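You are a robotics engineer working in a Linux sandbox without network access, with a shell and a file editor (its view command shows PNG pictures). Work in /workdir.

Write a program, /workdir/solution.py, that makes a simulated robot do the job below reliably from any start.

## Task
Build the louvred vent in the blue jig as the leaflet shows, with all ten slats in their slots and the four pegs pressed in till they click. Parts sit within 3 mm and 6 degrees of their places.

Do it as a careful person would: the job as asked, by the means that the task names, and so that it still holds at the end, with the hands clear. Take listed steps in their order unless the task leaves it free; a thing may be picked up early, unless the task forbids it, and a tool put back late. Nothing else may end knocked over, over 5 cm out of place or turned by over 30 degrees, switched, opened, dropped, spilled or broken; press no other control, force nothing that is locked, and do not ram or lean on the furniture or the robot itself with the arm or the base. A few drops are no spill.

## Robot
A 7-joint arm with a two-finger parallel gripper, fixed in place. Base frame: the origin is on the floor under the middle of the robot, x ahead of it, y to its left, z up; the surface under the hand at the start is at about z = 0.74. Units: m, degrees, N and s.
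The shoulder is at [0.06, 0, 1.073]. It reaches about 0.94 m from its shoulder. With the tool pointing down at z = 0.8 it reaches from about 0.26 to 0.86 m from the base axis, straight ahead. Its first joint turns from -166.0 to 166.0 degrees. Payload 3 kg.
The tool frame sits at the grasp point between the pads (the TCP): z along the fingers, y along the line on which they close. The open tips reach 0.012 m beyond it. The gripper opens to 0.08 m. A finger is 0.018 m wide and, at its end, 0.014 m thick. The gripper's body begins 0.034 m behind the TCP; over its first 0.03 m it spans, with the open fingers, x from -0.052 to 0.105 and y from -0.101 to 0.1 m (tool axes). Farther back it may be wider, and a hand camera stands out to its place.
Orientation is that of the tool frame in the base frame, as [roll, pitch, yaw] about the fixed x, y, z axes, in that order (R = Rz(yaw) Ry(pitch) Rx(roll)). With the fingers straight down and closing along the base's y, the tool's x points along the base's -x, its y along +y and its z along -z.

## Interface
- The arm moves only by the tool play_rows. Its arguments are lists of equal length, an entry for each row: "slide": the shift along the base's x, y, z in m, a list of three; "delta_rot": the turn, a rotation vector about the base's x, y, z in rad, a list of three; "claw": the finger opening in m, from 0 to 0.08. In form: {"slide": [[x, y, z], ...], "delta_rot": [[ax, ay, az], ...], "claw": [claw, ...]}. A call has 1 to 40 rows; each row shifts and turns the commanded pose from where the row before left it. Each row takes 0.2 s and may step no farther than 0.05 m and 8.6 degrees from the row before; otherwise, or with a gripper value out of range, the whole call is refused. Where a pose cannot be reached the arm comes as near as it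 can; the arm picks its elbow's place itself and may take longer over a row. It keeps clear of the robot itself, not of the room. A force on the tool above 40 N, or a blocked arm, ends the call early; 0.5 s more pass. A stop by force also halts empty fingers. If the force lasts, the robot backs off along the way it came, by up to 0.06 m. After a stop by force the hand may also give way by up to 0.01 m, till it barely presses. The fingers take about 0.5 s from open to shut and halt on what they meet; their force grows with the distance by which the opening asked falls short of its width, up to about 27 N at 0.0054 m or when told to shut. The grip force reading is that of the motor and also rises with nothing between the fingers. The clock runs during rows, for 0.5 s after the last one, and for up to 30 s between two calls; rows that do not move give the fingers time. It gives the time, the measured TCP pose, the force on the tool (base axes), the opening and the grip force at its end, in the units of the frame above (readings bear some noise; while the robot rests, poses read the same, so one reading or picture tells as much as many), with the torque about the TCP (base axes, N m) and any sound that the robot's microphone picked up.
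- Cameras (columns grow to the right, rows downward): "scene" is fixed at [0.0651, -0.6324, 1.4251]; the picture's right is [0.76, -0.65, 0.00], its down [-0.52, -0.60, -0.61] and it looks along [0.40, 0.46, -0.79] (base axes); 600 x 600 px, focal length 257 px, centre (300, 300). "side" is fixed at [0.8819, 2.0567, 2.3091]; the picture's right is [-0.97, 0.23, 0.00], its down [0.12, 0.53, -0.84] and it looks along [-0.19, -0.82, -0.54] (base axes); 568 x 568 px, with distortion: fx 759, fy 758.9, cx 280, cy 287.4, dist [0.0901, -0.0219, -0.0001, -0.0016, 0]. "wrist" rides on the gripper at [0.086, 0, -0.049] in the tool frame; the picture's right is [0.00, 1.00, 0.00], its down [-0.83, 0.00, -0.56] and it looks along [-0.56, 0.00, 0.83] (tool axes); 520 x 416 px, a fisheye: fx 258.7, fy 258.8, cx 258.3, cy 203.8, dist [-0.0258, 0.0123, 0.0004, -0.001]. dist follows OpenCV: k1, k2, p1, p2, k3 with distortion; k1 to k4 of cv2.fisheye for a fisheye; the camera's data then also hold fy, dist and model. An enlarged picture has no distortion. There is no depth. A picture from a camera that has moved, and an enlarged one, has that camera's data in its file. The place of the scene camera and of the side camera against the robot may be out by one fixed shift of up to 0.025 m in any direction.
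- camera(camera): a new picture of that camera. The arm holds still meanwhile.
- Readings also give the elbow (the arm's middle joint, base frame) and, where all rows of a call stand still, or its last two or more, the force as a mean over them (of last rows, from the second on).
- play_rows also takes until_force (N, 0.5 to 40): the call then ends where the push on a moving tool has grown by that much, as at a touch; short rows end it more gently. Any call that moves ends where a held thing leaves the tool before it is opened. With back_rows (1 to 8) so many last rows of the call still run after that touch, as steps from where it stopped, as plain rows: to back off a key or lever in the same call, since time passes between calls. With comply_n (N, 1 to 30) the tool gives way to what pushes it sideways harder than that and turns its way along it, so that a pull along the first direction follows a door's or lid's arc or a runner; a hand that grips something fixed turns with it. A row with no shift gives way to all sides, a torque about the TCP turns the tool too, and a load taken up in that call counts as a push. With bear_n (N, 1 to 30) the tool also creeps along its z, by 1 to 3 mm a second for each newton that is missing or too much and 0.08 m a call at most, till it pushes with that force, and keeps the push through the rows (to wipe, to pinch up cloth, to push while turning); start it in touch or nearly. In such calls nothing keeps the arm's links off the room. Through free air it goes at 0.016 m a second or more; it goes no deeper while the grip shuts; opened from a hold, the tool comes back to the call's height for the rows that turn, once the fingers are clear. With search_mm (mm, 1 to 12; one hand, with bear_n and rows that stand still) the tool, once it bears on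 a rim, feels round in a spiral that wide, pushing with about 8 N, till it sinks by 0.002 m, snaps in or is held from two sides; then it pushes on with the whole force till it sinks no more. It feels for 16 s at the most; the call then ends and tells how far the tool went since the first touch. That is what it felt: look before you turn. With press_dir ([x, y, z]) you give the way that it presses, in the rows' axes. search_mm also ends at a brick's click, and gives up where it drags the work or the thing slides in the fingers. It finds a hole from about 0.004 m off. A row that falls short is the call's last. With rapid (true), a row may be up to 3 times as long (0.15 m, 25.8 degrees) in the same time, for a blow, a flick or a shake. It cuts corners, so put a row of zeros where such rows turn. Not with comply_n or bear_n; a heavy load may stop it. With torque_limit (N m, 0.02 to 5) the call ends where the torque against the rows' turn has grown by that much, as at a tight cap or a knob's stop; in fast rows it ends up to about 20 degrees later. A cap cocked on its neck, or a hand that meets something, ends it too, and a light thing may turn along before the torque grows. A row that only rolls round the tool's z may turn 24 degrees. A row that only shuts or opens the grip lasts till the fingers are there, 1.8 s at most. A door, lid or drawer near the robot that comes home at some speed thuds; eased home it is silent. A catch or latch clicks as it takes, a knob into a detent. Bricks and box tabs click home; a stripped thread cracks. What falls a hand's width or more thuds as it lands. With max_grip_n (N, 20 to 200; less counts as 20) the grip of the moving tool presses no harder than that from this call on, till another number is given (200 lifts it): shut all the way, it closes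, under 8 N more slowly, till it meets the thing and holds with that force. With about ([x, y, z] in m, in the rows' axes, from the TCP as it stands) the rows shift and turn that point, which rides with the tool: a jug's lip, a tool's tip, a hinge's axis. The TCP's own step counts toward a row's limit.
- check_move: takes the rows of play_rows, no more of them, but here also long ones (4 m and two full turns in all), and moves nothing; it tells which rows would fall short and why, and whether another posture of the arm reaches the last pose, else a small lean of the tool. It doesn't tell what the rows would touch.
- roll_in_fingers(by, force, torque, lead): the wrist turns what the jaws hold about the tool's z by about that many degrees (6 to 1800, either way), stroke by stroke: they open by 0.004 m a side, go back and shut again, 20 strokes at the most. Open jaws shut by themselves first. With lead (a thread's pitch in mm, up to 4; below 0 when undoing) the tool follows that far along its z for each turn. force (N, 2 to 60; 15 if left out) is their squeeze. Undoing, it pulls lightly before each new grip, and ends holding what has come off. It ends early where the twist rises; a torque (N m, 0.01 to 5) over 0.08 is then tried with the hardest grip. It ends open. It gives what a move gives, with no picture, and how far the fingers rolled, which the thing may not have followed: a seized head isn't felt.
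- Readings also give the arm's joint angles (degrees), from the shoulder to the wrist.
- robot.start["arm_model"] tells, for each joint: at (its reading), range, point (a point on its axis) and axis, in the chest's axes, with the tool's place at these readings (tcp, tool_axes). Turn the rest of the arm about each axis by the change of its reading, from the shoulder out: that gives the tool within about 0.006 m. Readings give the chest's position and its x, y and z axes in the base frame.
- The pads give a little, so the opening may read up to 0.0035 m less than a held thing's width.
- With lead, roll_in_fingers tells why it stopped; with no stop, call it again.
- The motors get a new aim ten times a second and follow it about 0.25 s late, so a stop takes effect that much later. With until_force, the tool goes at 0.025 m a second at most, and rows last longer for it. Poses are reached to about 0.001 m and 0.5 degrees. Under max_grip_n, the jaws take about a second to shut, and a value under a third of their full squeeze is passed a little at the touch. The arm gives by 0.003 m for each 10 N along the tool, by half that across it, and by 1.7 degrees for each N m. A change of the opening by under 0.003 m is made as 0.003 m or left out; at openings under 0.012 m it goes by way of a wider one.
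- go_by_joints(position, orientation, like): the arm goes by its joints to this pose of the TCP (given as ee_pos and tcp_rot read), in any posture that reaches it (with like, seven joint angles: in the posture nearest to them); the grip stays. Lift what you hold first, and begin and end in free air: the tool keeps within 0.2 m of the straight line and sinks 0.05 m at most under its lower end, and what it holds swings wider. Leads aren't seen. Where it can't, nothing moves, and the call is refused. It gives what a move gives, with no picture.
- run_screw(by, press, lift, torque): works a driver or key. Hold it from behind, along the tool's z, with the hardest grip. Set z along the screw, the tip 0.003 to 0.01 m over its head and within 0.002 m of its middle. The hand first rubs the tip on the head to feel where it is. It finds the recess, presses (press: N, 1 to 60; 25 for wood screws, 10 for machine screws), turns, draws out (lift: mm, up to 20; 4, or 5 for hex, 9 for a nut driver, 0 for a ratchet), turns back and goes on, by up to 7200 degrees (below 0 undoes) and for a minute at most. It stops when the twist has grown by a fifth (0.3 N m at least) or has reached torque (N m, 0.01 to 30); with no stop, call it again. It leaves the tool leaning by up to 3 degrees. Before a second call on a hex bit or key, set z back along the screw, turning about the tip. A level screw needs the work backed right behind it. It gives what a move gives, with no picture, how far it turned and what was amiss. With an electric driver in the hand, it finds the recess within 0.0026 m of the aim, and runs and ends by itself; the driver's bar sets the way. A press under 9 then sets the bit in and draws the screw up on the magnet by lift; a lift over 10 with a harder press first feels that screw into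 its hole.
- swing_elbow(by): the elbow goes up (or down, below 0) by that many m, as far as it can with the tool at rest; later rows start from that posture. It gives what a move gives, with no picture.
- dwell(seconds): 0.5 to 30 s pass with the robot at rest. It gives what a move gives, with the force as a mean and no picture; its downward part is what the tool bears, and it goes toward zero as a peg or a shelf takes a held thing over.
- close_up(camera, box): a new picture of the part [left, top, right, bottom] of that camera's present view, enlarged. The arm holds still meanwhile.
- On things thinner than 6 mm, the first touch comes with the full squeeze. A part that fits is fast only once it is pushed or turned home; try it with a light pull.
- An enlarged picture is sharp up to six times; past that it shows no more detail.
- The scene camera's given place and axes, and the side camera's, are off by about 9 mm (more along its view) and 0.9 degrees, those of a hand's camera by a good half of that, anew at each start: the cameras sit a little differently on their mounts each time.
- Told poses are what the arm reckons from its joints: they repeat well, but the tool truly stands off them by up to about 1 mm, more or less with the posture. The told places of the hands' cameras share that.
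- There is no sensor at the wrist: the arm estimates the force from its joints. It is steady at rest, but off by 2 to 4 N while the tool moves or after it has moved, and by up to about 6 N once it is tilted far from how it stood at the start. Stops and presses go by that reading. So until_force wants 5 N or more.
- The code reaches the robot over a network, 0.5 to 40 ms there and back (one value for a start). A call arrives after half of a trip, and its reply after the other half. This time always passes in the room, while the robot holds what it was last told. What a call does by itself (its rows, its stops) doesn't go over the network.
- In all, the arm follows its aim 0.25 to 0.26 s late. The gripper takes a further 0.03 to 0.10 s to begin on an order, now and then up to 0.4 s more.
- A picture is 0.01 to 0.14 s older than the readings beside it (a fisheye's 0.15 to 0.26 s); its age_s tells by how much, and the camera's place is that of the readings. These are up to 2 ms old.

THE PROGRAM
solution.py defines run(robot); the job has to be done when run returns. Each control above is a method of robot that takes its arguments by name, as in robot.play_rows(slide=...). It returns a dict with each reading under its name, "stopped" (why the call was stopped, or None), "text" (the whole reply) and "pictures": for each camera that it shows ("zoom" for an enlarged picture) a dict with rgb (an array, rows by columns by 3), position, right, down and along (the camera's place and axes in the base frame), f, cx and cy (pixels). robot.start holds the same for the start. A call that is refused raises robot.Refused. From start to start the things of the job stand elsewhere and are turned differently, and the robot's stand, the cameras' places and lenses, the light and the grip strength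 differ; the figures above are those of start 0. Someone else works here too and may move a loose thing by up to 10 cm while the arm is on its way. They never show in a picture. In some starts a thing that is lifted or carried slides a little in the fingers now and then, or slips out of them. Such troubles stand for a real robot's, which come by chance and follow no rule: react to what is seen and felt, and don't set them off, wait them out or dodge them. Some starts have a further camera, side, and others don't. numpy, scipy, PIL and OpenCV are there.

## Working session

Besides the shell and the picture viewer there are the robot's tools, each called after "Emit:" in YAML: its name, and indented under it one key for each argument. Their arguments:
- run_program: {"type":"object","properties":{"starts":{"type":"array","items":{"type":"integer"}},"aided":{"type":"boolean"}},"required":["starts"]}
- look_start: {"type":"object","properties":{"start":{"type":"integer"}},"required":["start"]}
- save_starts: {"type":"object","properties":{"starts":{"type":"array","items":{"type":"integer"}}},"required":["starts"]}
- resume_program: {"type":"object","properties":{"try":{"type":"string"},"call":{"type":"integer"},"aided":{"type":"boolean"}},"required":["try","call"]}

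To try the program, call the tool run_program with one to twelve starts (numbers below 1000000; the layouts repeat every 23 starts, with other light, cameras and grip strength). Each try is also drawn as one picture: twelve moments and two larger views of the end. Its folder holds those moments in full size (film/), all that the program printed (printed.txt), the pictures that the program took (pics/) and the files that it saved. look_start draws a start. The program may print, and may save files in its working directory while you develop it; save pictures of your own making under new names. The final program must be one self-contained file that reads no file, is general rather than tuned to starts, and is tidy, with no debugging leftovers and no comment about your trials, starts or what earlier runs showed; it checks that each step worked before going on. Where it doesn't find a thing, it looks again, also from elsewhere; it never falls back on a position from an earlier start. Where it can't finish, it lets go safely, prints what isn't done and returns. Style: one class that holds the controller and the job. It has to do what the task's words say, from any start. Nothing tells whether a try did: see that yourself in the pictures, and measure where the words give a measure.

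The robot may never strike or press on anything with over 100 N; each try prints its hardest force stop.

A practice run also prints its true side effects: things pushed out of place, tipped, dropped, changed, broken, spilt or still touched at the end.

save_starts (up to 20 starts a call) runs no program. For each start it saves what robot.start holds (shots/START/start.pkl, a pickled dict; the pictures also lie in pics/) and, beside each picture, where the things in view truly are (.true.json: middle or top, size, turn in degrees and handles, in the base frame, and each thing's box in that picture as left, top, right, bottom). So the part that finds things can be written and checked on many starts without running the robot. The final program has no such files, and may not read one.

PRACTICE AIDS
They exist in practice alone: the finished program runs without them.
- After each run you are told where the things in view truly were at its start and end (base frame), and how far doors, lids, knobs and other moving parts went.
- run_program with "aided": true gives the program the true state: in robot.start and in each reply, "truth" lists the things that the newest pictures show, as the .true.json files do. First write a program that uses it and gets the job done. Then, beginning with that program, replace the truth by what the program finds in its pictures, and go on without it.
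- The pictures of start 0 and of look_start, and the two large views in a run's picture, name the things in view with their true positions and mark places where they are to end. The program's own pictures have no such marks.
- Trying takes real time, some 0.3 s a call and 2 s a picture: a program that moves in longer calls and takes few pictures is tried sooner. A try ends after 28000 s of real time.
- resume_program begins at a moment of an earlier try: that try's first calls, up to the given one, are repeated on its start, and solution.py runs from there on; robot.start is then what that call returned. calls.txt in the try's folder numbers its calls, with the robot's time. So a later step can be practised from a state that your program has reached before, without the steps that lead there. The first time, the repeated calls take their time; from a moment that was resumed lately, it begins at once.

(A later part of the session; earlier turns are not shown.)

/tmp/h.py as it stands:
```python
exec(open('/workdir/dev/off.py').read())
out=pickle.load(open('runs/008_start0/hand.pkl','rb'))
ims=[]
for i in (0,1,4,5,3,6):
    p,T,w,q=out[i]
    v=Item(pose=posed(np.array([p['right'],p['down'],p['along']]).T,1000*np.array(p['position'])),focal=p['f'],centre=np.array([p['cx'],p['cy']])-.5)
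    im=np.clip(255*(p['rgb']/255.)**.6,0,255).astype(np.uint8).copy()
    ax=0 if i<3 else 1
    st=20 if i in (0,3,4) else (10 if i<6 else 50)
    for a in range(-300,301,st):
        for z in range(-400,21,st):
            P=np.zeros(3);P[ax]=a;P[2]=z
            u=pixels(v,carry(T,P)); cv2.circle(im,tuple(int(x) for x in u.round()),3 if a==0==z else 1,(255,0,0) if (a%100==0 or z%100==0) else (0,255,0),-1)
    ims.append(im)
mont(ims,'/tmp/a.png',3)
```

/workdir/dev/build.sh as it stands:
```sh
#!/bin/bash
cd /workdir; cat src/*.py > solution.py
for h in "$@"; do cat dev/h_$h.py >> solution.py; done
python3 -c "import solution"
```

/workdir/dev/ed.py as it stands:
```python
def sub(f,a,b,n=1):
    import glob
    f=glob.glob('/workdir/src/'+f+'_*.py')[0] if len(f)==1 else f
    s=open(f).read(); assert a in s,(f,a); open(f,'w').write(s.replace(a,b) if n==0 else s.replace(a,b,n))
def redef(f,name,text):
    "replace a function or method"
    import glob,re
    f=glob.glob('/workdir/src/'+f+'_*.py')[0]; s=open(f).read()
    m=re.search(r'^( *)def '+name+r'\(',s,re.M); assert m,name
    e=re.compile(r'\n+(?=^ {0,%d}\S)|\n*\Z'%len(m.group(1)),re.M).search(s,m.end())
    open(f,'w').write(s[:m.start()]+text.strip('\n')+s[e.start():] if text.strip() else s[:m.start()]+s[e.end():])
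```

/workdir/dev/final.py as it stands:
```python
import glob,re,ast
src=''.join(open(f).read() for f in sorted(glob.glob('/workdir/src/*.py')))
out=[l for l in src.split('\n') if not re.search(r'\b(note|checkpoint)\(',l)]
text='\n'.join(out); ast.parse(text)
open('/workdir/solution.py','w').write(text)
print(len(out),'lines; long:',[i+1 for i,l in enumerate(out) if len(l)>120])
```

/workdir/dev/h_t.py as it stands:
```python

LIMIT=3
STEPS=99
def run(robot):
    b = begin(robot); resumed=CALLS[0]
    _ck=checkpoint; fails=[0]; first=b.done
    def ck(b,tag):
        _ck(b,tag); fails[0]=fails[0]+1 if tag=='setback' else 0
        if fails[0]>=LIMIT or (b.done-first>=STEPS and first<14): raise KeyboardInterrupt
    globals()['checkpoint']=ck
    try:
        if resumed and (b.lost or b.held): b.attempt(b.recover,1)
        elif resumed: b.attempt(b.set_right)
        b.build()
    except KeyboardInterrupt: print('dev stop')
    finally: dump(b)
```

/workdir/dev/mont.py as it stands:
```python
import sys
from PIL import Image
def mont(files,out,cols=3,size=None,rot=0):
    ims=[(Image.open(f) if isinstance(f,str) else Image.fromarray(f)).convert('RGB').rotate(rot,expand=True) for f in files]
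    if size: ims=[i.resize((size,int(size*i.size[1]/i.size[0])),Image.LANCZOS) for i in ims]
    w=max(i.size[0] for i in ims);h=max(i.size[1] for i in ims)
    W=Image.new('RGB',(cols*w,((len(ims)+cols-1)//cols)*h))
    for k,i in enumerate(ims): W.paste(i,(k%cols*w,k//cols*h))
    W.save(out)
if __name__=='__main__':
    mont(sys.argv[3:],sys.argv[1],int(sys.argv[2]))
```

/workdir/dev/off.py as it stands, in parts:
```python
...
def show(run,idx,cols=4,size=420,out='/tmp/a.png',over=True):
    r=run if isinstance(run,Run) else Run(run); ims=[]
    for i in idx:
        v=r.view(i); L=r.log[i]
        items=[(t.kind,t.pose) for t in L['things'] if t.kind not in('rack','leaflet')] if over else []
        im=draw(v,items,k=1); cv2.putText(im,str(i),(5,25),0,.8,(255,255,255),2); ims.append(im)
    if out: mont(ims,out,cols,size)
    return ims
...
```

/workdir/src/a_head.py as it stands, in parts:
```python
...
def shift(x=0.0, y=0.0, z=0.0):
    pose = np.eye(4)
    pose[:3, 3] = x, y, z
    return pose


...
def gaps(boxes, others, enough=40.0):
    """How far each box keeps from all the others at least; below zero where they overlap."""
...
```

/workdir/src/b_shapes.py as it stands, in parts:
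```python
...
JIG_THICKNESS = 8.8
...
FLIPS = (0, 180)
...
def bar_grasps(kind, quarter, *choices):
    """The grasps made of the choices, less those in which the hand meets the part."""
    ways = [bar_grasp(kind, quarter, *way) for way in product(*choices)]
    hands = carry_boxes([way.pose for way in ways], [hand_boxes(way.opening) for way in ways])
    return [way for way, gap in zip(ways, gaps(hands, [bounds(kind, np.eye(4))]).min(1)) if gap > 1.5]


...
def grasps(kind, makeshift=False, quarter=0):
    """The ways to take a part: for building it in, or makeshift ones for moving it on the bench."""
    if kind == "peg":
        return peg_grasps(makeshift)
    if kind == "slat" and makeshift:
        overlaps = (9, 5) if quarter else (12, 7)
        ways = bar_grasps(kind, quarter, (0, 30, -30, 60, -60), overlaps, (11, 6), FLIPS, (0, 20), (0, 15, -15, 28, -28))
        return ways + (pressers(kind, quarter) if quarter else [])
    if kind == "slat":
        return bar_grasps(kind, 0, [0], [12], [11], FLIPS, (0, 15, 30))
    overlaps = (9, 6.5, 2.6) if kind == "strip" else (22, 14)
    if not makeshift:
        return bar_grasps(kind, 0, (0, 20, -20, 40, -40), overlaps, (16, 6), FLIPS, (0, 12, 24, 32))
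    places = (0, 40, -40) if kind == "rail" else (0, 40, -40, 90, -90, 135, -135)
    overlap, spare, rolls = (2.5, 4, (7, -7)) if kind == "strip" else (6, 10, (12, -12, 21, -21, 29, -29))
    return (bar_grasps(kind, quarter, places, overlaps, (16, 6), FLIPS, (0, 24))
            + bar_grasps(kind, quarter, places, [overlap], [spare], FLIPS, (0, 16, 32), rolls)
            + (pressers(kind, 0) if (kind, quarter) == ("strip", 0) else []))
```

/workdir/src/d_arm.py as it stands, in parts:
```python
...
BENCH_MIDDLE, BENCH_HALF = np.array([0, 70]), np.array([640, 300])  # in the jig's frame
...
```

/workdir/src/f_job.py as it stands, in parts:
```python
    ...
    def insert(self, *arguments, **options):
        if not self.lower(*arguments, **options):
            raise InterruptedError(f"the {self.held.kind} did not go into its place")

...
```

```bash
cd /workdir; python3 dev/final.py >/dev/null; awk 'length>120' solution.py; sed -n 1,32p src/a_head.py; python3 -m pyflakes solution.py 2>&1 | head
```

```text
PIVOTS = [shift(z=6 + z) @ turn("y", angle) @ shift(z=-6) for z, angle in product(np.arange(-4, 8, 0.5), range(-14, 15))]
    cost = 4 * abs(width - 16) ** 0.5 + abs(along - 7) / 3 + abs(aside) - depth + abs(pitch) / 4 + abs(skew) + 40 / spare
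        ways = bar_grasps(kind, quarter, (0, 30, -30, 60, -60), overlaps, (11, 6), FLIPS, (0, 20), (0, 15, -15, 28, -28))
        on_bench = (extent < np.clip(extent[0] + 1, BENCH_HALF - 25, BENCH_HALF - 15)).all(1) & (height < 2 - JIG_THICKNESS)
        plans = [plan for plan in plans if gaps(carry_boxes([rest @ plan.grasp.pose], plan.grasp.boxes), now[:1]).min() > 0]
                *((f"peg {number + 1}", self.fit_peg, *corner) for number, corner in enumerate(product((-1, 1), (-1, 1))))]
"""Builds the louvred vent in the blue jig: stiles, rails, slats, cover strips, pegs.

Everything is found with the wrist camera, by fitting models of the parts to the edges in
its pictures. Lengths are in mm and angles in degrees; a pose is a 4 x 4 matrix. The jig's
frame has its origin on the middle of the base plate, x along the stiles to the robot's
right and y away from the robot.
"""
from contextlib import suppress
from functools import cache
from itertools import product
from types import SimpleNamespace as Item

import cv2
import numpy as np
from scipy.optimize import least_squares
from scipy.spatial import ConvexHull
from scipy.spatial.transform import Rotation

# ---------------------------------------------------------------- poses


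def shift(x=0.0, y=0.0, z=0.0):
    pose = np.eye(4)
    pose[:3, 3] = x, y, z
    return pose


def posed(rotation, place=(0, 0, 0)):
    pose = shift(*place)
    pose[:3, :3] = rotation
    return pose
python3.13: No module named pyflakes
```

```bash
cd /workdir; python3 - <<'E'
import sys; sys.path.insert(0,'dev')
from ed import *
sub('b','''@ shift(z=-6) for z, angle in product(''','''@ shift(z=-6)
          for z, angle in product(''')
sub('b','''    cost = 4 * abs(width - 16) ** 0.5 + abs(along - 7) / 3 + abs(aside) - depth + abs(pitch) / 4 + abs(skew) + 40 / spare
''','''    cost = (4 * abs(width - 16) ** 0.5 + abs(along - 7) / 3 + abs(aside) - depth
            + abs(pitch) / 4 + abs(skew) + 40 / spare)
''')
sub('b','''        overlaps = (9, 5) if quarter else (12, 7)
        ways = bar_grasps(kind, quarter, (0, 30, -30, 60, -60), overlaps, (11, 6), FLIPS, (0, 20), (0, 15, -15, 28, -28))
''','''        overlaps, rolls = (9, 5) if quarter else (12, 7), (0, 15, -15, 28, -28)
        ways = bar_grasps(kind, quarter, (0, 30, -30, 60, -60), overlaps, (11, 6), FLIPS, (0, 20), rolls)
''')
sub('f','''        on_bench = (extent < np.clip(extent[0] + 1, BENCH_HALF - 25, BENCH_HALF - 15)).all(1) & (height < 2 - JIG_THICKNESS)
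''','''        limit = np.clip(extent[0] + 1, BENCH_HALF - 25, BENCH_HALF - 15)
        on_bench = (extent < limit).all(1) & (height < 2 - JIG_THICKNESS)
''')
sub('f','''        plans = [plan for plan in plans if gaps(''','''        plans = [plan for plan in plans
                 if gaps(''')
sub('f','''                *((f"peg {number + 1}", self.fit_peg, *corner) for number, corner in enumerate(product((-1, 1), (-1, 1))))]''','''                *((f"peg {number + 1}", self.fit_peg, *corner)
                  for number, corner in enumerate(product((-1, 1), (-1, 1))))]''')
E
python3 dev/final.py; sed -i 's/^LIMIT=3$/LIMIT=5/' dev/h_t.py; bash dev/build.sh log t; rm -f notes.txt
```

```text
1891 lines; long: []
```

Emit:
run_program:
  starts: [46,47,48,49,50,51,52,53,54,56]

```text
start 46: the program ran to its end; ended at 1366 s after 763 calls; force stops 0; side effects: none; picture: runs/043_start46/film.png
truly, at the start (base frame, m): near louvre stile middle [0.467, 0.048, 0.76], turned 177.0 degrees; dovetailed rail middle [0.508, 0.239, 0.76], turned 1.0 degrees; cover strip middle [0.297, -0.226, 0.746], turned -92.0 degrees; louvre slat middle [0.293, 0.237, 0.77], turned 148.0 degrees; louvre slat middle [0.323, 0.223, 0.77], turned 148.0 degrees; louvre slat middle [0.353, 0.209, 0.77], turned 148.0 degrees; louvre slat middle [0.383, 0.195, 0.77], turned 148.0 degrees; louvre slat middle [0.413, 0.181, 0.77], turned 148.0 degrees; far louvre stile middle [0.55, -0.461, 0.76], turned -2.0 degrees; dovetailed rail middle [0.486, -0.599, 0.76], turned -5.0 degrees; cover strip middle [0.614, -0.212, 0.746], turned 87.0 degrees; louvre slat middle [0.287, -0.632, 0.77], turned 0.0 degrees; louvre slat middle [0.32, -0.631, 0.77], turned 0.0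 degrees; louvre slat middle [0.352, -0.629, 0.77], turned 0.0 degrees; louvre slat middle [0.385, -0.628, 0.77], turned 0.0 degrees; louvre slat middle [0.418, -0.626, 0.77], turned 0.0 degrees
truly, at the end (base frame, m): near louvre stile middle [0.365, -0.211, 0.769], turned -90.0 degrees; dovetailed rail middle [0.445, -0.043, 0.769], turned 90.0 degrees; cover strip middle [0.366, -0.211, 0.795], turned -90.0 degrees; louvre slat middle [0.445, -0.336, 0.769], turned 90.0 degrees; louvre slat middle [0.446, -0.168, 0.769], turned 90.0 degrees; louvre slat middle [0.445, -0.14, 0.769], turned 90.0 degrees; louvre slat middle [0.445, -0.112, 0.769], turned 90.0 degrees; louvre slat middle [0.445, -0.084, 0.769], turned 90.0 degrees; far louvre stile middle [0.525, -0.21, 0.769], turned -90.0 degrees; dovetailed rail middle [0.446, -0.378, 0.769], turned -90.0 degrees; cover strip middle [0.526, -0.211, 0.795], turned -90.0 degrees; louvre slat middle [0.445, -0.308, 0.769], turned 90.0 degrees; louvre slat middle [0.446, -0.28, 0.769], turned 90.0 degrees; louvre slat middle [0.446, -0.252, 0.769], turned 90.0 degrees; louvre slat middle [0.446, -0.224, 0.769], turned 90.0 degrees; louvre slat middle [0.445, -0.196, 0.769], turned 90.0 degrees
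The vent is built.

start 47: the program ran to its end; ended at 1637 s after 903 calls; force stops 1, the hardest at 40 N; side effects: none; picture: runs/043_start47/film.png
truly, at the start (base frame, m): near louvre stile middle [0.277, 0.577, 0.76], turned -135.0 degrees; dovetailed rail middle [0.282, 0.837, 0.76], turned 42.0 degrees; cover strip middle [0.345, 0.259, 0.746], turned -44.0 degrees; louvre slat middle [0.021, 0.558, 0.77], turned -94.0 degrees; louvre slat middle [0.042, 0.583, 0.77], turned -94.0 degrees; louvre slat middle [0.064, 0.608, 0.77], turned -93.0 degrees; louvre slat middle [0.085, 0.633, 0.77], turned -94.0 degrees; louvre slat middle [0.106, 0.658, 0.77], turned -94.0 degrees; far louvre stile middle [0.796, 0.362, 0.76], turned -42.0 degrees; dovetailed rail middle [0.812, 0.124, 0.76], turned 44.0 degrees; cover strip middle [0.634, 0.437, 0.746], turned 134.0 degrees; louvre slat middle [0.624, -0.026, 0.77], turned -135.0 degrees; louvre slat middle [0.646, -0.001, 0.77], turned -135.0 degrees; louvre slat middle [0.667, 0.024, 0.77], turned -135.0 degrees; louvre slat middle [0.689, 0.049, 0.77], turned -135.0 degrees; louvre slat middle [0.711, 0.074, 0.77], turned -135.0 degrees
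truly, at the end (base frame, m): near louvre stile middle [0.407, 0.322, 0.769], turned -45.0 degrees; dovetailed rail middle [0.345, 0.497, 0.769], turned 135.0 degrees; cover strip middle [0.407, 0.322, 0.795], turned 135.0 degrees; louvre slat middle [0.552, 0.289, 0.769], turned 135.0 degrees; louvre slat middle [0.532, 0.309, 0.769], turned 135.0 degrees; louvre slat middle [0.413, 0.428, 0.769], turned 135.0 degrees; louvre slat middle [0.393, 0.447, 0.769], turned 135.0 degrees; louvre slat middle [0.374, 0.468, 0.769], turned 135.0 degrees; far louvre stile middle [0.52, 0.435, 0.769], turned -45.0 degrees; dovetailed rail middle [0.582, 0.26, 0.769], turned -45.0 degrees; cover strip middle [0.521, 0.435, 0.795], turned 135.0 degrees; louvre slat middle [0.512, 0.329, 0.769], turned 135.0 degrees; louvre slat middle [0.492, 0.348, 0.769], turned 135.0 degrees; louvre slat middle [0.473, 0.368, 0.769], turned 135.0 degrees; louvre slat middle [0.453, 0.388, 0.769], turned 135.0 degrees; louvre slat middle [0.433, 0.408, 0.769], turned 135.0 degrees
Setback: the peg slipped out of the fingers.
Setback: the rail is no longer where it was.
Setback: the strip is no longer where it was.
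The vent is built.

start 48: the program ran to its end; ended at 1596 s after 896 calls; force stops 1, the hardest at 45 N; side effects: none; picture: runs/043_start48/film.png
truly, at the start (base frame, m): near louvre stile middle [0.501, 0.186, 0.76], turned 0.0 degrees; dovetailed rail middle [0.651, 0.382, 0.76], turned -96.0 degrees; cover strip middle [0.34, -0.046, 0.746], turned -89.0 degrees; louvre slat middle [0.355, 0.322, 0.77], turned 180.0 degrees; louvre slat middle [0.387, 0.329, 0.77], turned 180.0 degrees; louvre slat middle [0.419, 0.337, 0.77], turned 180.0 degrees; louvre slat middle [0.451, 0.345, 0.77], turned 180.0 degrees; louvre slat middle [0.483, 0.353, 0.77], turned 180.0 degrees; far louvre stile middle [0.52, -0.382, 0.76], turned 0.0 degrees; dovetailed rail middle [0.638, -0.605, 0.76], turned -86.0 degrees; cover strip middle [0.74, -0.062, 0.746], turned 91.0 degrees; louvre slat middle [0.356, -0.509, 0.77], turned -145.0 degrees; louvre slat middle [0.389, -0.505, 0.77], turned -145.0 degrees; louvre slat middle [0.422, -0.501, 0.77], turned -145.0 degrees; louvre slat middle [0.454, -0.497, 0.77], turned -145.0 degrees; louvre slat middle [0.487, -0.492, 0.77], turned -145.0 degrees
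truly, at the end (base frame, m): near louvre stile middle [0.415, -0.11, 0.769], turned -90.0 degrees; dovetailed rail middle [0.496, 0.058, 0.769], turned 90.0 degrees; cover strip middle [0.416, -0.111, 0.795], turned -90.0 degrees; louvre slat middle [0.495, -0.04, 0.769], turned 90.0 degrees; louvre slat middle [0.495, -0.012, 0.769], turned 90.0 degrees; louvre slat middle [0.495, 0.016, 0.769], turned 90.0 degrees; louvre slat middle [0.496, -0.208, 0.769], turned 90.0 degrees; louvre slat middle [0.495, -0.236, 0.769], turned 90.0 degrees; far louvre stile middle [0.575, -0.11, 0.769], turned -90.0 degrees; dovetailed rail middle [0.495, -0.278, 0.769], turned 90.0 degrees; cover strip middle [0.576, -0.11, 0.795], turned 90.0 degrees; louvre slat middle [0.495, -0.18, 0.769], turned 90.0 degrees; louvre slat middle [0.496, -0.152, 0.769], turned 90.0 degrees; louvre slat middle [0.495, -0.124, 0.769], turned 90.0 degrees; louvre slat middle [0.495, -0.096, 0.769], turned 90.0 degrees; louvre slat middle [0.495, -0.068, 0.769], turned 90.0 degrees
Setback: the far stile slipped out of the fingers.
Setback: the peg slipped out of the fingers.
Setback: no peg can be taken.
Setback: no peg can be taken.
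Setback: no peg can be taken.
Setback: no peg can be taken.
Setback: no peg can be taken.
dev stop

start 49: the program ran to its end; ended at 1368 s after 808 calls; force stops 0; side effects: none; picture: runs/043_start49/film.png
truly, at the start (base frame, m): near louvre stile middle [0.332, 0.466, 0.76], turned 45.0 degrees; dovetailed rail middle [0.232, 0.614, 0.76], turned 49.0 degrees; cover strip middle [0.373, 0.168, 0.746], turned -38.0 degrees; louvre slat middle [0.094, 0.467, 0.77], turned -137.0 degrees; louvre slat middle [0.118, 0.489, 0.77], turned -137.0 degrees; louvre slat middle [0.142, 0.512, 0.77], turned -135.0 degrees; louvre slat middle [0.166, 0.535, 0.77], turned -138.0 degrees; louvre slat middle [0.19, 0.557, 0.77], turned -137.0 degrees; far louvre stile middle [0.834, 0.286, 0.76], turned -46.0 degrees; dovetailed rail middle [0.854, -0.007, 0.76], turned 49.0 degrees; cover strip middle [0.611, 0.385, 0.746], turned -44.0 degrees; louvre slat middle [0.666, -0.103, 0.77], turned -135.0 degrees; louvre slat middle [0.694, -0.084, 0.77], turned -135.0 degrees; louvre slat middle [0.721, -0.065, 0.77], turned -135.0 degrees; louvre slat middle [0.748, -0.047, 0.77], turned -135.0 degrees; louvre slat middle [0.775, -0.028, 0.77], turned -135.0 degrees
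truly, at the end (base frame, m): near louvre stile middle [0.442, 0.215, 0.769], turned -45.0 degrees; dovetailed rail middle [0.38, 0.391, 0.769], turned -45.0 degrees; cover strip middle [0.442, 0.216, 0.795], turned -45.0 degrees; louvre slat middle [0.588, 0.183, 0.769], turned 135.0 degrees; louvre slat middle [0.469, 0.302, 0.769], turned 135.0 degrees; louvre slat middle [0.449, 0.322, 0.769], turned 135.0 degrees; louvre slat middle [0.429, 0.342, 0.769], turned 135.0 degrees; louvre slat middle [0.409, 0.361, 0.769], turned 135.0 degrees; far louvre stile middle [0.555, 0.329, 0.769], turned -45.0 degrees; dovetailed rail middle [0.618, 0.154, 0.769], turned -45.0 degrees; cover strip middle [0.555, 0.329, 0.795], turned -45.0 degrees; louvre slat middle [0.568, 0.203, 0.769], turned 135.0 degrees; louvre slat middle [0.548, 0.223, 0.769], turned 135.0 degrees; louvre slat middle [0.508, 0.262, 0.769], turned 135.0 degrees; louvre slat middle [0.489, 0.283, 0.769], turned 135.0 degrees; louvre slat middle [0.528, 0.243, 0.769], turned 135.0 degrees
The vent is built.

start 50: the program ran to its end; ended at 1560 s after 951 calls; force stops 0; side effects: none; picture: runs/043_start50/film.png
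truly, at the start (base frame, m): near louvre stile middle [0.47, 0.162, 0.76], turned 180.0 degrees; dovetailed rail middle [0.501, 0.332, 0.76], turned 6.0 degrees; cover strip middle [0.263, -0.091, 0.746], turned -91.0 degrees; louvre slat middle [0.27, 0.281, 0.77], turned 90.0 degrees; louvre slat middle [0.303, 0.279, 0.77], turned 90.0 degrees; louvre slat middle [0.336, 0.276, 0.77], turned 90.0 degrees; louvre slat middle [0.369, 0.274, 0.77], turned 90.0 degrees; louvre slat middle [0.402, 0.271, 0.77], turned 90.0 degrees; far louvre stile middle [0.435, -0.376, 0.76], turned 2.0 degrees; dovetailed rail middle [0.497, -0.605, 0.76], turned 168.0 degrees; cover strip middle [0.631, -0.123, 0.746], turned -93.0 degrees; louvre slat middle [0.287, -0.492, 0.77], turned -180.0 degrees; louvre slat middle [0.32, -0.491, 0.77], turned -180.0 degrees; louvre slat middle [0.353, -0.491, 0.77], turned -180.0 degrees; louvre slat middle [0.386, -0.49, 0.77], turned -180.0 degrees; louvre slat middle [0.419, -0.49, 0.77], turned -180.0 degrees
truly, at the end (base frame, m): near louvre stile middle [0.365, -0.11, 0.769], turned -90.0 degrees; dovetailed rail middle [0.445, 0.058, 0.769], turned 90.0 degrees; cover strip middle [0.365, -0.11, 0.795], turned -90.0 degrees; louvre slat middle [0.446, -0.236, 0.769], turned 90.0 degrees; louvre slat middle [0.444, -0.068, 0.769], turned 90.0 degrees; louvre slat middle [0.446, -0.04, 0.769], turned 90.0 degrees; louvre slat middle [0.445, -0.012, 0.769], turned 90.0 degrees; louvre slat middle [0.445, 0.016, 0.769], turned 90.0 degrees; far louvre stile middle [0.525, -0.11, 0.769], turned -90.0 degrees; dovetailed rail middle [0.445, -0.278, 0.769], turned -90.0 degrees; cover strip middle [0.525, -0.11, 0.795], turned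 -90.0 degrees; louvre slat middle [0.444, -0.208, 0.769], turned 90.0 degrees; louvre slat middle [0.444, -0.18, 0.769], turned 90.0 degrees; louvre slat middle [0.445, -0.152, 0.769], turned 90.0 degrees; louvre slat middle [0.445, -0.124, 0.769], turned 90.0 degrees; louvre slat middle [0.446, -0.096, 0.769], turned 90.0 degrees
Setback: the peg did not go into its place.
The vent is built.

start 51: the program ran to its end; ended at 1245 s after 630 calls; force stops 0; side effects: none; picture: runs/043_start51/film.png
truly, at the start (base frame, m): near louvre stile middle [0.487, 0.129, 0.76], turned -180.0 degrees; dovetailed rail middle [0.545, 0.255, 0.76], turned 0.0 degrees; cover strip middle [0.336, -0.139, 0.746], turned -91.0 degrees; louvre slat middle [0.33, 0.253, 0.77], turned 180.0 degrees; louvre slat middle [0.36, 0.267, 0.77], turned 180.0 degrees; louvre slat middle [0.39, 0.28, 0.77], turned 180.0 degrees; louvre slat middle [0.42, 0.293, 0.77], turned 180.0 degrees; louvre slat middle [0.451, 0.306, 0.77], turned 180.0 degrees; far louvre stile middle [0.52, -0.432, 0.76], turned 0.0 degrees; dovetailed rail middle [0.534, -0.582, 0.76], turned -3.0 degrees; cover strip middle [0.677, -0.111, 0.746], turned -85.0 degrees; louvre slat middle [0.33, -0.541, 0.77], turned 179.0 degrees; louvre slat middle [0.363, -0.54, 0.77], turned 179.0 degrees; louvre slat middle [0.396, -0.54, 0.77], turned 179.0 degrees; louvre slat middle [0.429, -0.54, 0.77], turned 179.0 degrees; louvre slat middle [0.462, -0.539, 0.77], turned 179.0 degrees
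truly, at the end (base frame, m): near louvre stile middle [0.415, -0.16, 0.769], turned -90.0 degrees; dovetailed rail middle [0.496, 0.008, 0.769], turned 90.0 degrees; cover strip middle [0.336, -0.139, 0.746], turned -91.0 degrees; louvre slat middle [0.495, -0.062, 0.769], turned 90.0 degrees; louvre slat middle [0.496, -0.034, 0.769], turned 90.0 degrees; louvre slat middle [0.495, -0.09, 0.769], turned 90.0 degrees; louvre slat middle [0.496, -0.258, 0.769], turned 90.0 degrees; louvre slat middle [0.45, 0.306, 0.77], turned 24.0 degrees; far louvre stile middle [0.575, -0.16, 0.769], turned -90.0 degrees; dovetailed rail middle [0.496, -0.328, 0.769], turned -90.0 degrees; cover strip middle [0.677, -0.111, 0.746], turned -85.0 degrees; louvre slat middle [0.495, -0.23, 0.769], turned 90.0 degrees; louvre slat middle [0.494, -0.202, 0.769], turned 90.0 degrees; louvre slat middle [0.495, -0.174, 0.769], turned 90.0 degrees; louvre slat middle [0.495, -0.146, 0.769], turned 90.0 degrees; louvre slat middle [0.496, -0.118, 0.769], turned 90.0 degrees
Setback: the slat is no longer where it was.
Setback: the slat is no longer where it was.
Setback: the slat is no longer where it was.
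Setback: the slat is no longer where it was.
Setback: the slat is no longer where it was.
dev stop

start 52: the program ran to its end; ended at 1335 s after 758 calls; force stops 0; side effects: none; picture: runs/043_start52/film.png
truly, at the start (base frame, m): near louvre stile middle [0.52, 0.157, 0.76], turned -180.0 degrees; dovetailed rail middle [0.537, 0.329, 0.76], turned -13.0 degrees; cover strip middle [0.353, -0.12, 0.746], turned 90.0 degrees; louvre slat middle [0.317, 0.315, 0.77], turned 176.0 degrees; louvre slat middle [0.35, 0.319, 0.77], turned 176.0 degrees; louvre slat middle [0.382, 0.324, 0.77], turned 180.0 degrees; louvre slat middle [0.415, 0.328, 0.77], turned 176.0 degrees; louvre slat middle [0.448, 0.333, 0.77], turned 176.0 degrees; far louvre stile middle [0.556, -0.386, 0.76], turned -1.0 degrees; dovetailed rail middle [0.557, -0.558, 0.76], turned 1.0 degrees; cover strip middle [0.64, -0.118, 0.746], turned -88.0 degrees; louvre slat middle [0.348, -0.495, 0.77], turned 180.0 degrees; louvre slat middle [0.379, -0.507, 0.77], turned 180.0 degrees; louvre slat middle [0.409, -0.52, 0.77], turned 180.0 degrees; louvre slat middle [0.44, -0.532, 0.77], turned 180.0 degrees; louvre slat middle [0.47, -0.545, 0.77], turned 180.0 degrees
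truly, at the end (base frame, m): near louvre stile middle [0.415, -0.11, 0.769], turned -90.0 degrees; dovetailed rail middle [0.495, 0.059, 0.769], turned 90.0 degrees; cover strip middle [0.416, -0.11, 0.795], turned -90.0 degrees; louvre slat middle [0.495, -0.235, 0.769], turned 90.0 degrees; louvre slat middle [0.496, -0.067, 0.769], turned 90.0 degrees; louvre slat middle [0.496, -0.039, 0.769], turned 90.0 degrees; louvre slat middle [0.495, -0.011, 0.769], turned 90.0 degrees; louvre slat middle [0.495, 0.017, 0.769], turned 90.0 degrees; far louvre stile middle [0.575, -0.109, 0.769], turned -90.0 degrees; dovetailed rail middle [0.496, -0.277, 0.769], turned 90.0 degrees; cover strip middle [0.576, -0.109, 0.795], turned -90.0 degrees; louvre slat middle [0.495, -0.095, 0.769], turned 90.0 degrees; louvre slat middle [0.495, -0.123, 0.769], turned 90.0 degrees; louvre slat middle [0.495, -0.151, 0.769], turned 90.0 degrees; louvre slat middle [0.495, -0.179, 0.769], turned 90.0 degrees; louvre slat middle [0.495, -0.207, 0.769], turned 90.0 degrees
The vent is built.

start 53: the program ran to its end; ended at 1298 s after 740 calls; force stops 0; side effects: none; picture: runs/043_start53/film.png
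truly, at the start (base frame, m): near louvre stile middle [0.47, 0.162, 0.76], turned 180.0 degrees; dovetailed rail middle [0.657, 0.338, 0.76], turned -179.0 degrees; cover strip middle [0.287, -0.135, 0.746], turned -94.0 degrees; louvre slat middle [0.345, 0.354, 0.77], turned 90.0 degrees; louvre slat middle [0.374, 0.338, 0.77], turned 90.0 degrees; louvre slat middle [0.403, 0.321, 0.77], turned 90.0 degrees; louvre slat middle [0.431, 0.305, 0.77], turned 90.0 degrees; louvre slat middle [0.46, 0.289, 0.77], turned 90.0 degrees; far louvre stile middle [0.47, -0.382, 0.76], turned 0.0 degrees; dovetailed rail middle [0.553, -0.572, 0.76], turned -100.0 degrees; cover strip middle [0.657, -0.086, 0.746], turned -94.0 degrees; louvre slat middle [0.277, -0.497, 0.77], turned 0.0 degrees; louvre slat middle [0.309, -0.504, 0.77], turned 0.0 degrees; louvre slat middle [0.341, -0.51, 0.77], turned 0.0 degrees; louvre slat middle [0.374, -0.517, 0.77], turned 0.0 degrees; louvre slat middle [0.406, -0.523, 0.77], turned 0.0 degrees
truly, at the end (base frame, m): near louvre stile middle [0.365, -0.11, 0.769], turned -90.0 degrees; dovetailed rail middle [0.445, 0.058, 0.769], turned -90.0 degrees; cover strip middle [0.365, -0.11, 0.795], turned -90.0 degrees; louvre slat middle [0.445, -0.236, 0.769], turned 90.0 degrees; louvre slat middle [0.444, -0.068, 0.769], turned 90.0 degrees; louvre slat middle [0.444, -0.04, 0.769], turned 90.0 degrees; louvre slat middle [0.445, -0.012, 0.769], turned 90.0 degrees; louvre slat middle [0.445, 0.016, 0.769], turned 90.0 degrees; far louvre stile middle [0.525, -0.111, 0.769], turned -90.0 degrees; dovetailed rail middle [0.445, -0.278, 0.769], turned -90.0 degrees; cover strip middle [0.525, -0.111, 0.795], turned 90.0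 degrees; louvre slat middle [0.445, -0.208, 0.769], turned 90.0 degrees; louvre slat middle [0.445, -0.18, 0.769], turned 90.0 degrees; louvre slat middle [0.445, -0.124, 0.769], turned 90.0 degrees; louvre slat middle [0.445, -0.096, 0.769], turned 90.0 degrees; louvre slat middle [0.445, -0.152, 0.769], turned 90.0 degrees
The vent is built.

start 54: the program ran to its end; ended at 1308 s after 753 calls; force stops 0; side effects: none; picture: runs/043_start54/film.png
truly, at the start (base frame, m): near louvre stile middle [0.521, 0.081, 0.76], turned 180.0 degrees; dovetailed rail middle [0.506, 0.285, 0.76], turned 179.0 degrees; cover strip middle [0.354, -0.155, 0.746], turned -89.0 degrees; louvre slat middle [0.315, 0.235, 0.77], turned 143.0 degrees; louvre slat middle [0.348, 0.237, 0.77], turned 143.0 degrees; louvre slat middle [0.381, 0.239, 0.77], turned 143.0 degrees; louvre slat middle [0.414, 0.241, 0.77], turned 141.0 degrees; louvre slat middle [0.447, 0.243, 0.77], turned 143.0 degrees; far louvre stile middle [0.593, -0.423, 0.76], turned -7.0 degrees; dovetailed rail middle [0.606, -0.666, 0.76], turned -113.0 degrees; cover strip middle [0.655, -0.15, 0.746], turned -87.0 degrees; louvre slat middle [0.305, -0.583, 0.77], turned -159.0 degrees; louvre slat middle [0.338, -0.582, 0.77], turned -159.0 degrees; louvre slat middle [0.371, -0.582, 0.77], turned -159.0 degrees; louvre slat middle [0.404, -0.582, 0.77], turned -159.0 degrees; louvre slat middle [0.437, -0.581, 0.77], turned -159.0 degrees
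truly, at the end (base frame, m): near louvre stile middle [0.415, -0.16, 0.769], turned -90.0 degrees; dovetailed rail middle [0.495, 0.008, 0.769], turned -90.0 degrees; cover strip middle [0.415, -0.161, 0.795], turned -90.0 degrees; louvre slat middle [0.495, -0.285, 0.769], turned 90.0 degrees; louvre slat middle [0.494, -0.117, 0.769], turned 90.0 degrees; louvre slat middle [0.495, -0.089, 0.769], turned 90.0 degrees; louvre slat middle [0.495, -0.061, 0.769], turned 90.0 degrees; louvre slat middle [0.495, -0.033, 0.769], turned 90.0 degrees; far louvre stile middle [0.575, -0.159, 0.769], turned -90.0 degrees; dovetailed rail middle [0.495, -0.328, 0.769], turned 90.0 degrees; cover strip middle [0.575, -0.159, 0.795], turned -90.0 degrees; louvre slat middle [0.495, -0.257, 0.769], turned 90.0 degrees; louvre slat middle [0.495, -0.229, 0.769], turned 90.0 degrees; louvre slat middle [0.495, -0.201, 0.769], turned 90.0 degrees; louvre slat middle [0.494, -0.173, 0.769], turned 90.0 degrees; louvre slat middle [0.495, -0.145, 0.769], turned 90.0 degrees
The vent is built.

start 56: the program ran to its end; ended at 1352 s after 765 calls; force stops 0; side effects: none; picture: runs/043_start56/film.png
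truly, at the start (base frame, m): near louvre stile middle [0.553, 0.18, 0.76], turned -179.0 degrees; dovetailed rail middle [0.551, 0.363, 0.76], turned 0.0 degrees; cover strip middle [0.358, -0.06, 0.746], turned -89.0 degrees; louvre slat middle [0.323, 0.318, 0.77], turned 178.0 degrees; louvre slat middle [0.356, 0.32, 0.77], turned 178.0 degrees; louvre slat middle [0.389, 0.322, 0.77], turned 180.0 degrees; louvre slat middle [0.422, 0.323, 0.77], turned 177.0 degrees; louvre slat middle [0.455, 0.325, 0.77], turned 178.0 degrees; far louvre stile middle [0.503, -0.31, 0.76], turned 4.0 degrees; dovetailed rail middle [0.729, -0.566, 0.76], turned 160.0 degrees; cover strip middle [0.65, -0.057, 0.746], turned -85.0 degrees; louvre slat middle [0.331, -0.441, 0.77], turned -180.0 degrees; louvre slat middle [0.364, -0.441, 0.77], turned -180.0 degrees; louvre slat middle [0.397, -0.44, 0.77], turned -180.0 degrees; louvre slat middle [0.43, -0.44, 0.77], turned -180.0 degrees; louvre slat middle [0.463, -0.439, 0.77], turned -180.0 degrees
truly, at the end (base frame, m): near louvre stile middle [0.415, -0.059, 0.769], turned -90.0 degrees; dovetailed rail middle [0.495, 0.108, 0.769], turned 90.0 degrees; cover strip middle [0.576, -0.06, 0.795], turned -90.0 degrees; louvre slat middle [0.494, -0.186, 0.769], turned 90.0 degrees; louvre slat middle [0.495, -0.018, 0.769], turned 90.0 degrees; louvre slat middle [0.495, 0.01, 0.769], turned 90.0 degrees; louvre slat middle [0.495, 0.038, 0.769], turned 90.0 degrees; louvre slat middle [0.495, 0.066, 0.769], turned 90.0 degrees; far louvre stile middle [0.575, -0.06, 0.769], turned -90.0 degrees; dovetailed rail middle [0.495, -0.228, 0.769], turned 90.0 degrees; cover strip middle [0.415, -0.059, 0.795],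 turned 90.0 degrees; louvre slat middle [0.495, -0.158, 0.769], turned 90.0 degrees; louvre slat middle [0.495, -0.13, 0.769], turned 90.0 degrees; louvre slat middle [0.495, -0.102, 0.769], turned 90.0 degrees; louvre slat middle [0.495, -0.074, 0.769], turned 90.0 degrees; louvre slat middle [0.495, -0.046, 0.769], turned 90.0 degrees
The vent is built.
```

```bash
cd /workdir; grep -a -e SETB -e inspect -e 'move aside' -e 'pick slat' runs/043_start51/notes.txt | tail -14 | head -9 | cut -c1-150;  grep -a -e SETB -e inspect -e 'move aside' runs/043_start48/notes.txt | tail -14 | head -7 | cut -c1-150; grep -a -h -B2 -A1 'passed its limit' runs/043*/notes.txt | cut -c1-130; cat > /tmp/t.py <<'E'
exec(open('/workdir/dev/off.py').read())
import re
n=open('runs/043_start51/notes.txt').read(); a=[int(m) for m in re.findall(r'pick slat (\d+)',n)][-5:-3]; c=[int(m) for m in re.findall(r'inspect slat (\d+)',n)][:1]
ims=show('043_start51',a+c,out=None)
n=open('runs/043_start48/notes.txt').read(); c=[int(m) for m in re.findall(r'inspect peg (\d+)',n)][-1]
ims+=show('043_start48',[c,c+1],out=None)
ims.append(cv2.imread(sorted(glob.glob('runs/043_start48/film/*'))[-1])[...,::-1].copy())
mont(ims,'/tmp/a.png',3,460)
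E
python3 /tmp/t.py
```

```text
[490] pick slat 111 share 0.81 0.82 (43.54 -0.86 -0 0 0 0.37) 17 (0 0 18 0 0 180)
[490] SETBACK the slat is no longer where it was
[523] inspect slat 122 0.86 (-466.44 -45.73 21.2 -0 -0 24.07) 0 from (-468 -46 21.2 -0 -0 24.14)
[525] pick slat 125 share 0.84 0.81 (46.58 0.07 0 0 -0 -0.01) 17 (0 0 18 0 0 180)
[525] SETBACK the slat is no longer where it was
[558] inspect slat 136 0.86 (-466.52 -45.72 21.2 -0 -0 24.04) 0 from (-468 -46 21.2 -0 -0 24.14)
[560] pick slat 139 share 0.88 0.88 (53.72 0.02 0 0 -0 0.01) 17 (0 0 18 0 0 180)
[560] SETBACK the slat is no longer where it was
[592] inspect slat 150 0.72 (-466.57 -45.68 21.2 -0 -0 24.05) 0 from (-468 -46 21.2 -0 -0 24.14)
[185] inspect far stile 53 0.78 (16.96 56.68 5.34 -0.03 -0.02 -5.71) 0 from (16 58 3.2 -0 0 174.5)
[688] SETBACK the peg slipped out of the fingers
[718] inspect peg 163 0.74 (-156.46 143.75 -0.85 -110.56 18.09 122.79) 0 from (-157.16 144.79 -0.85 -109.76 19.35 121.9)
[720] move aside peg (-156.45 143.75 -0.8 -110.54 18.09 122.8) None
[800] move aside peg (-156.45 143.75 -0.8 -110.54 18.09 122.8) None
[800] SETBACK no peg can be taken
[825] move aside peg (-156.45 143.75 -0.8 -110.54 18.09 122.8) None
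[83]   grip 14.6 (-0.3 -0.08 -0.25 0.09 -0.19 -0.02) [-1.3, -0.1, 1.2]
[88]   in hand 30 (0 -0 0) 0.87 0.87
[89]       > stopped in row 4: the force on the tool passed its limit at 40 N (the readings are from after the stop); the commande
[89] SETBACK the peg slipped out of the fingers
--
[659]    drift (-44 -15 60 162 28 29 -191) (9 -9 0 163 -0 25 -171)
[663]       > stopped in row 19: force
[669]       > stopped in row 2: the force on the tool passed its limit at 45 N (the readings are from after the stop); the command
[671]       > heard: snap
```

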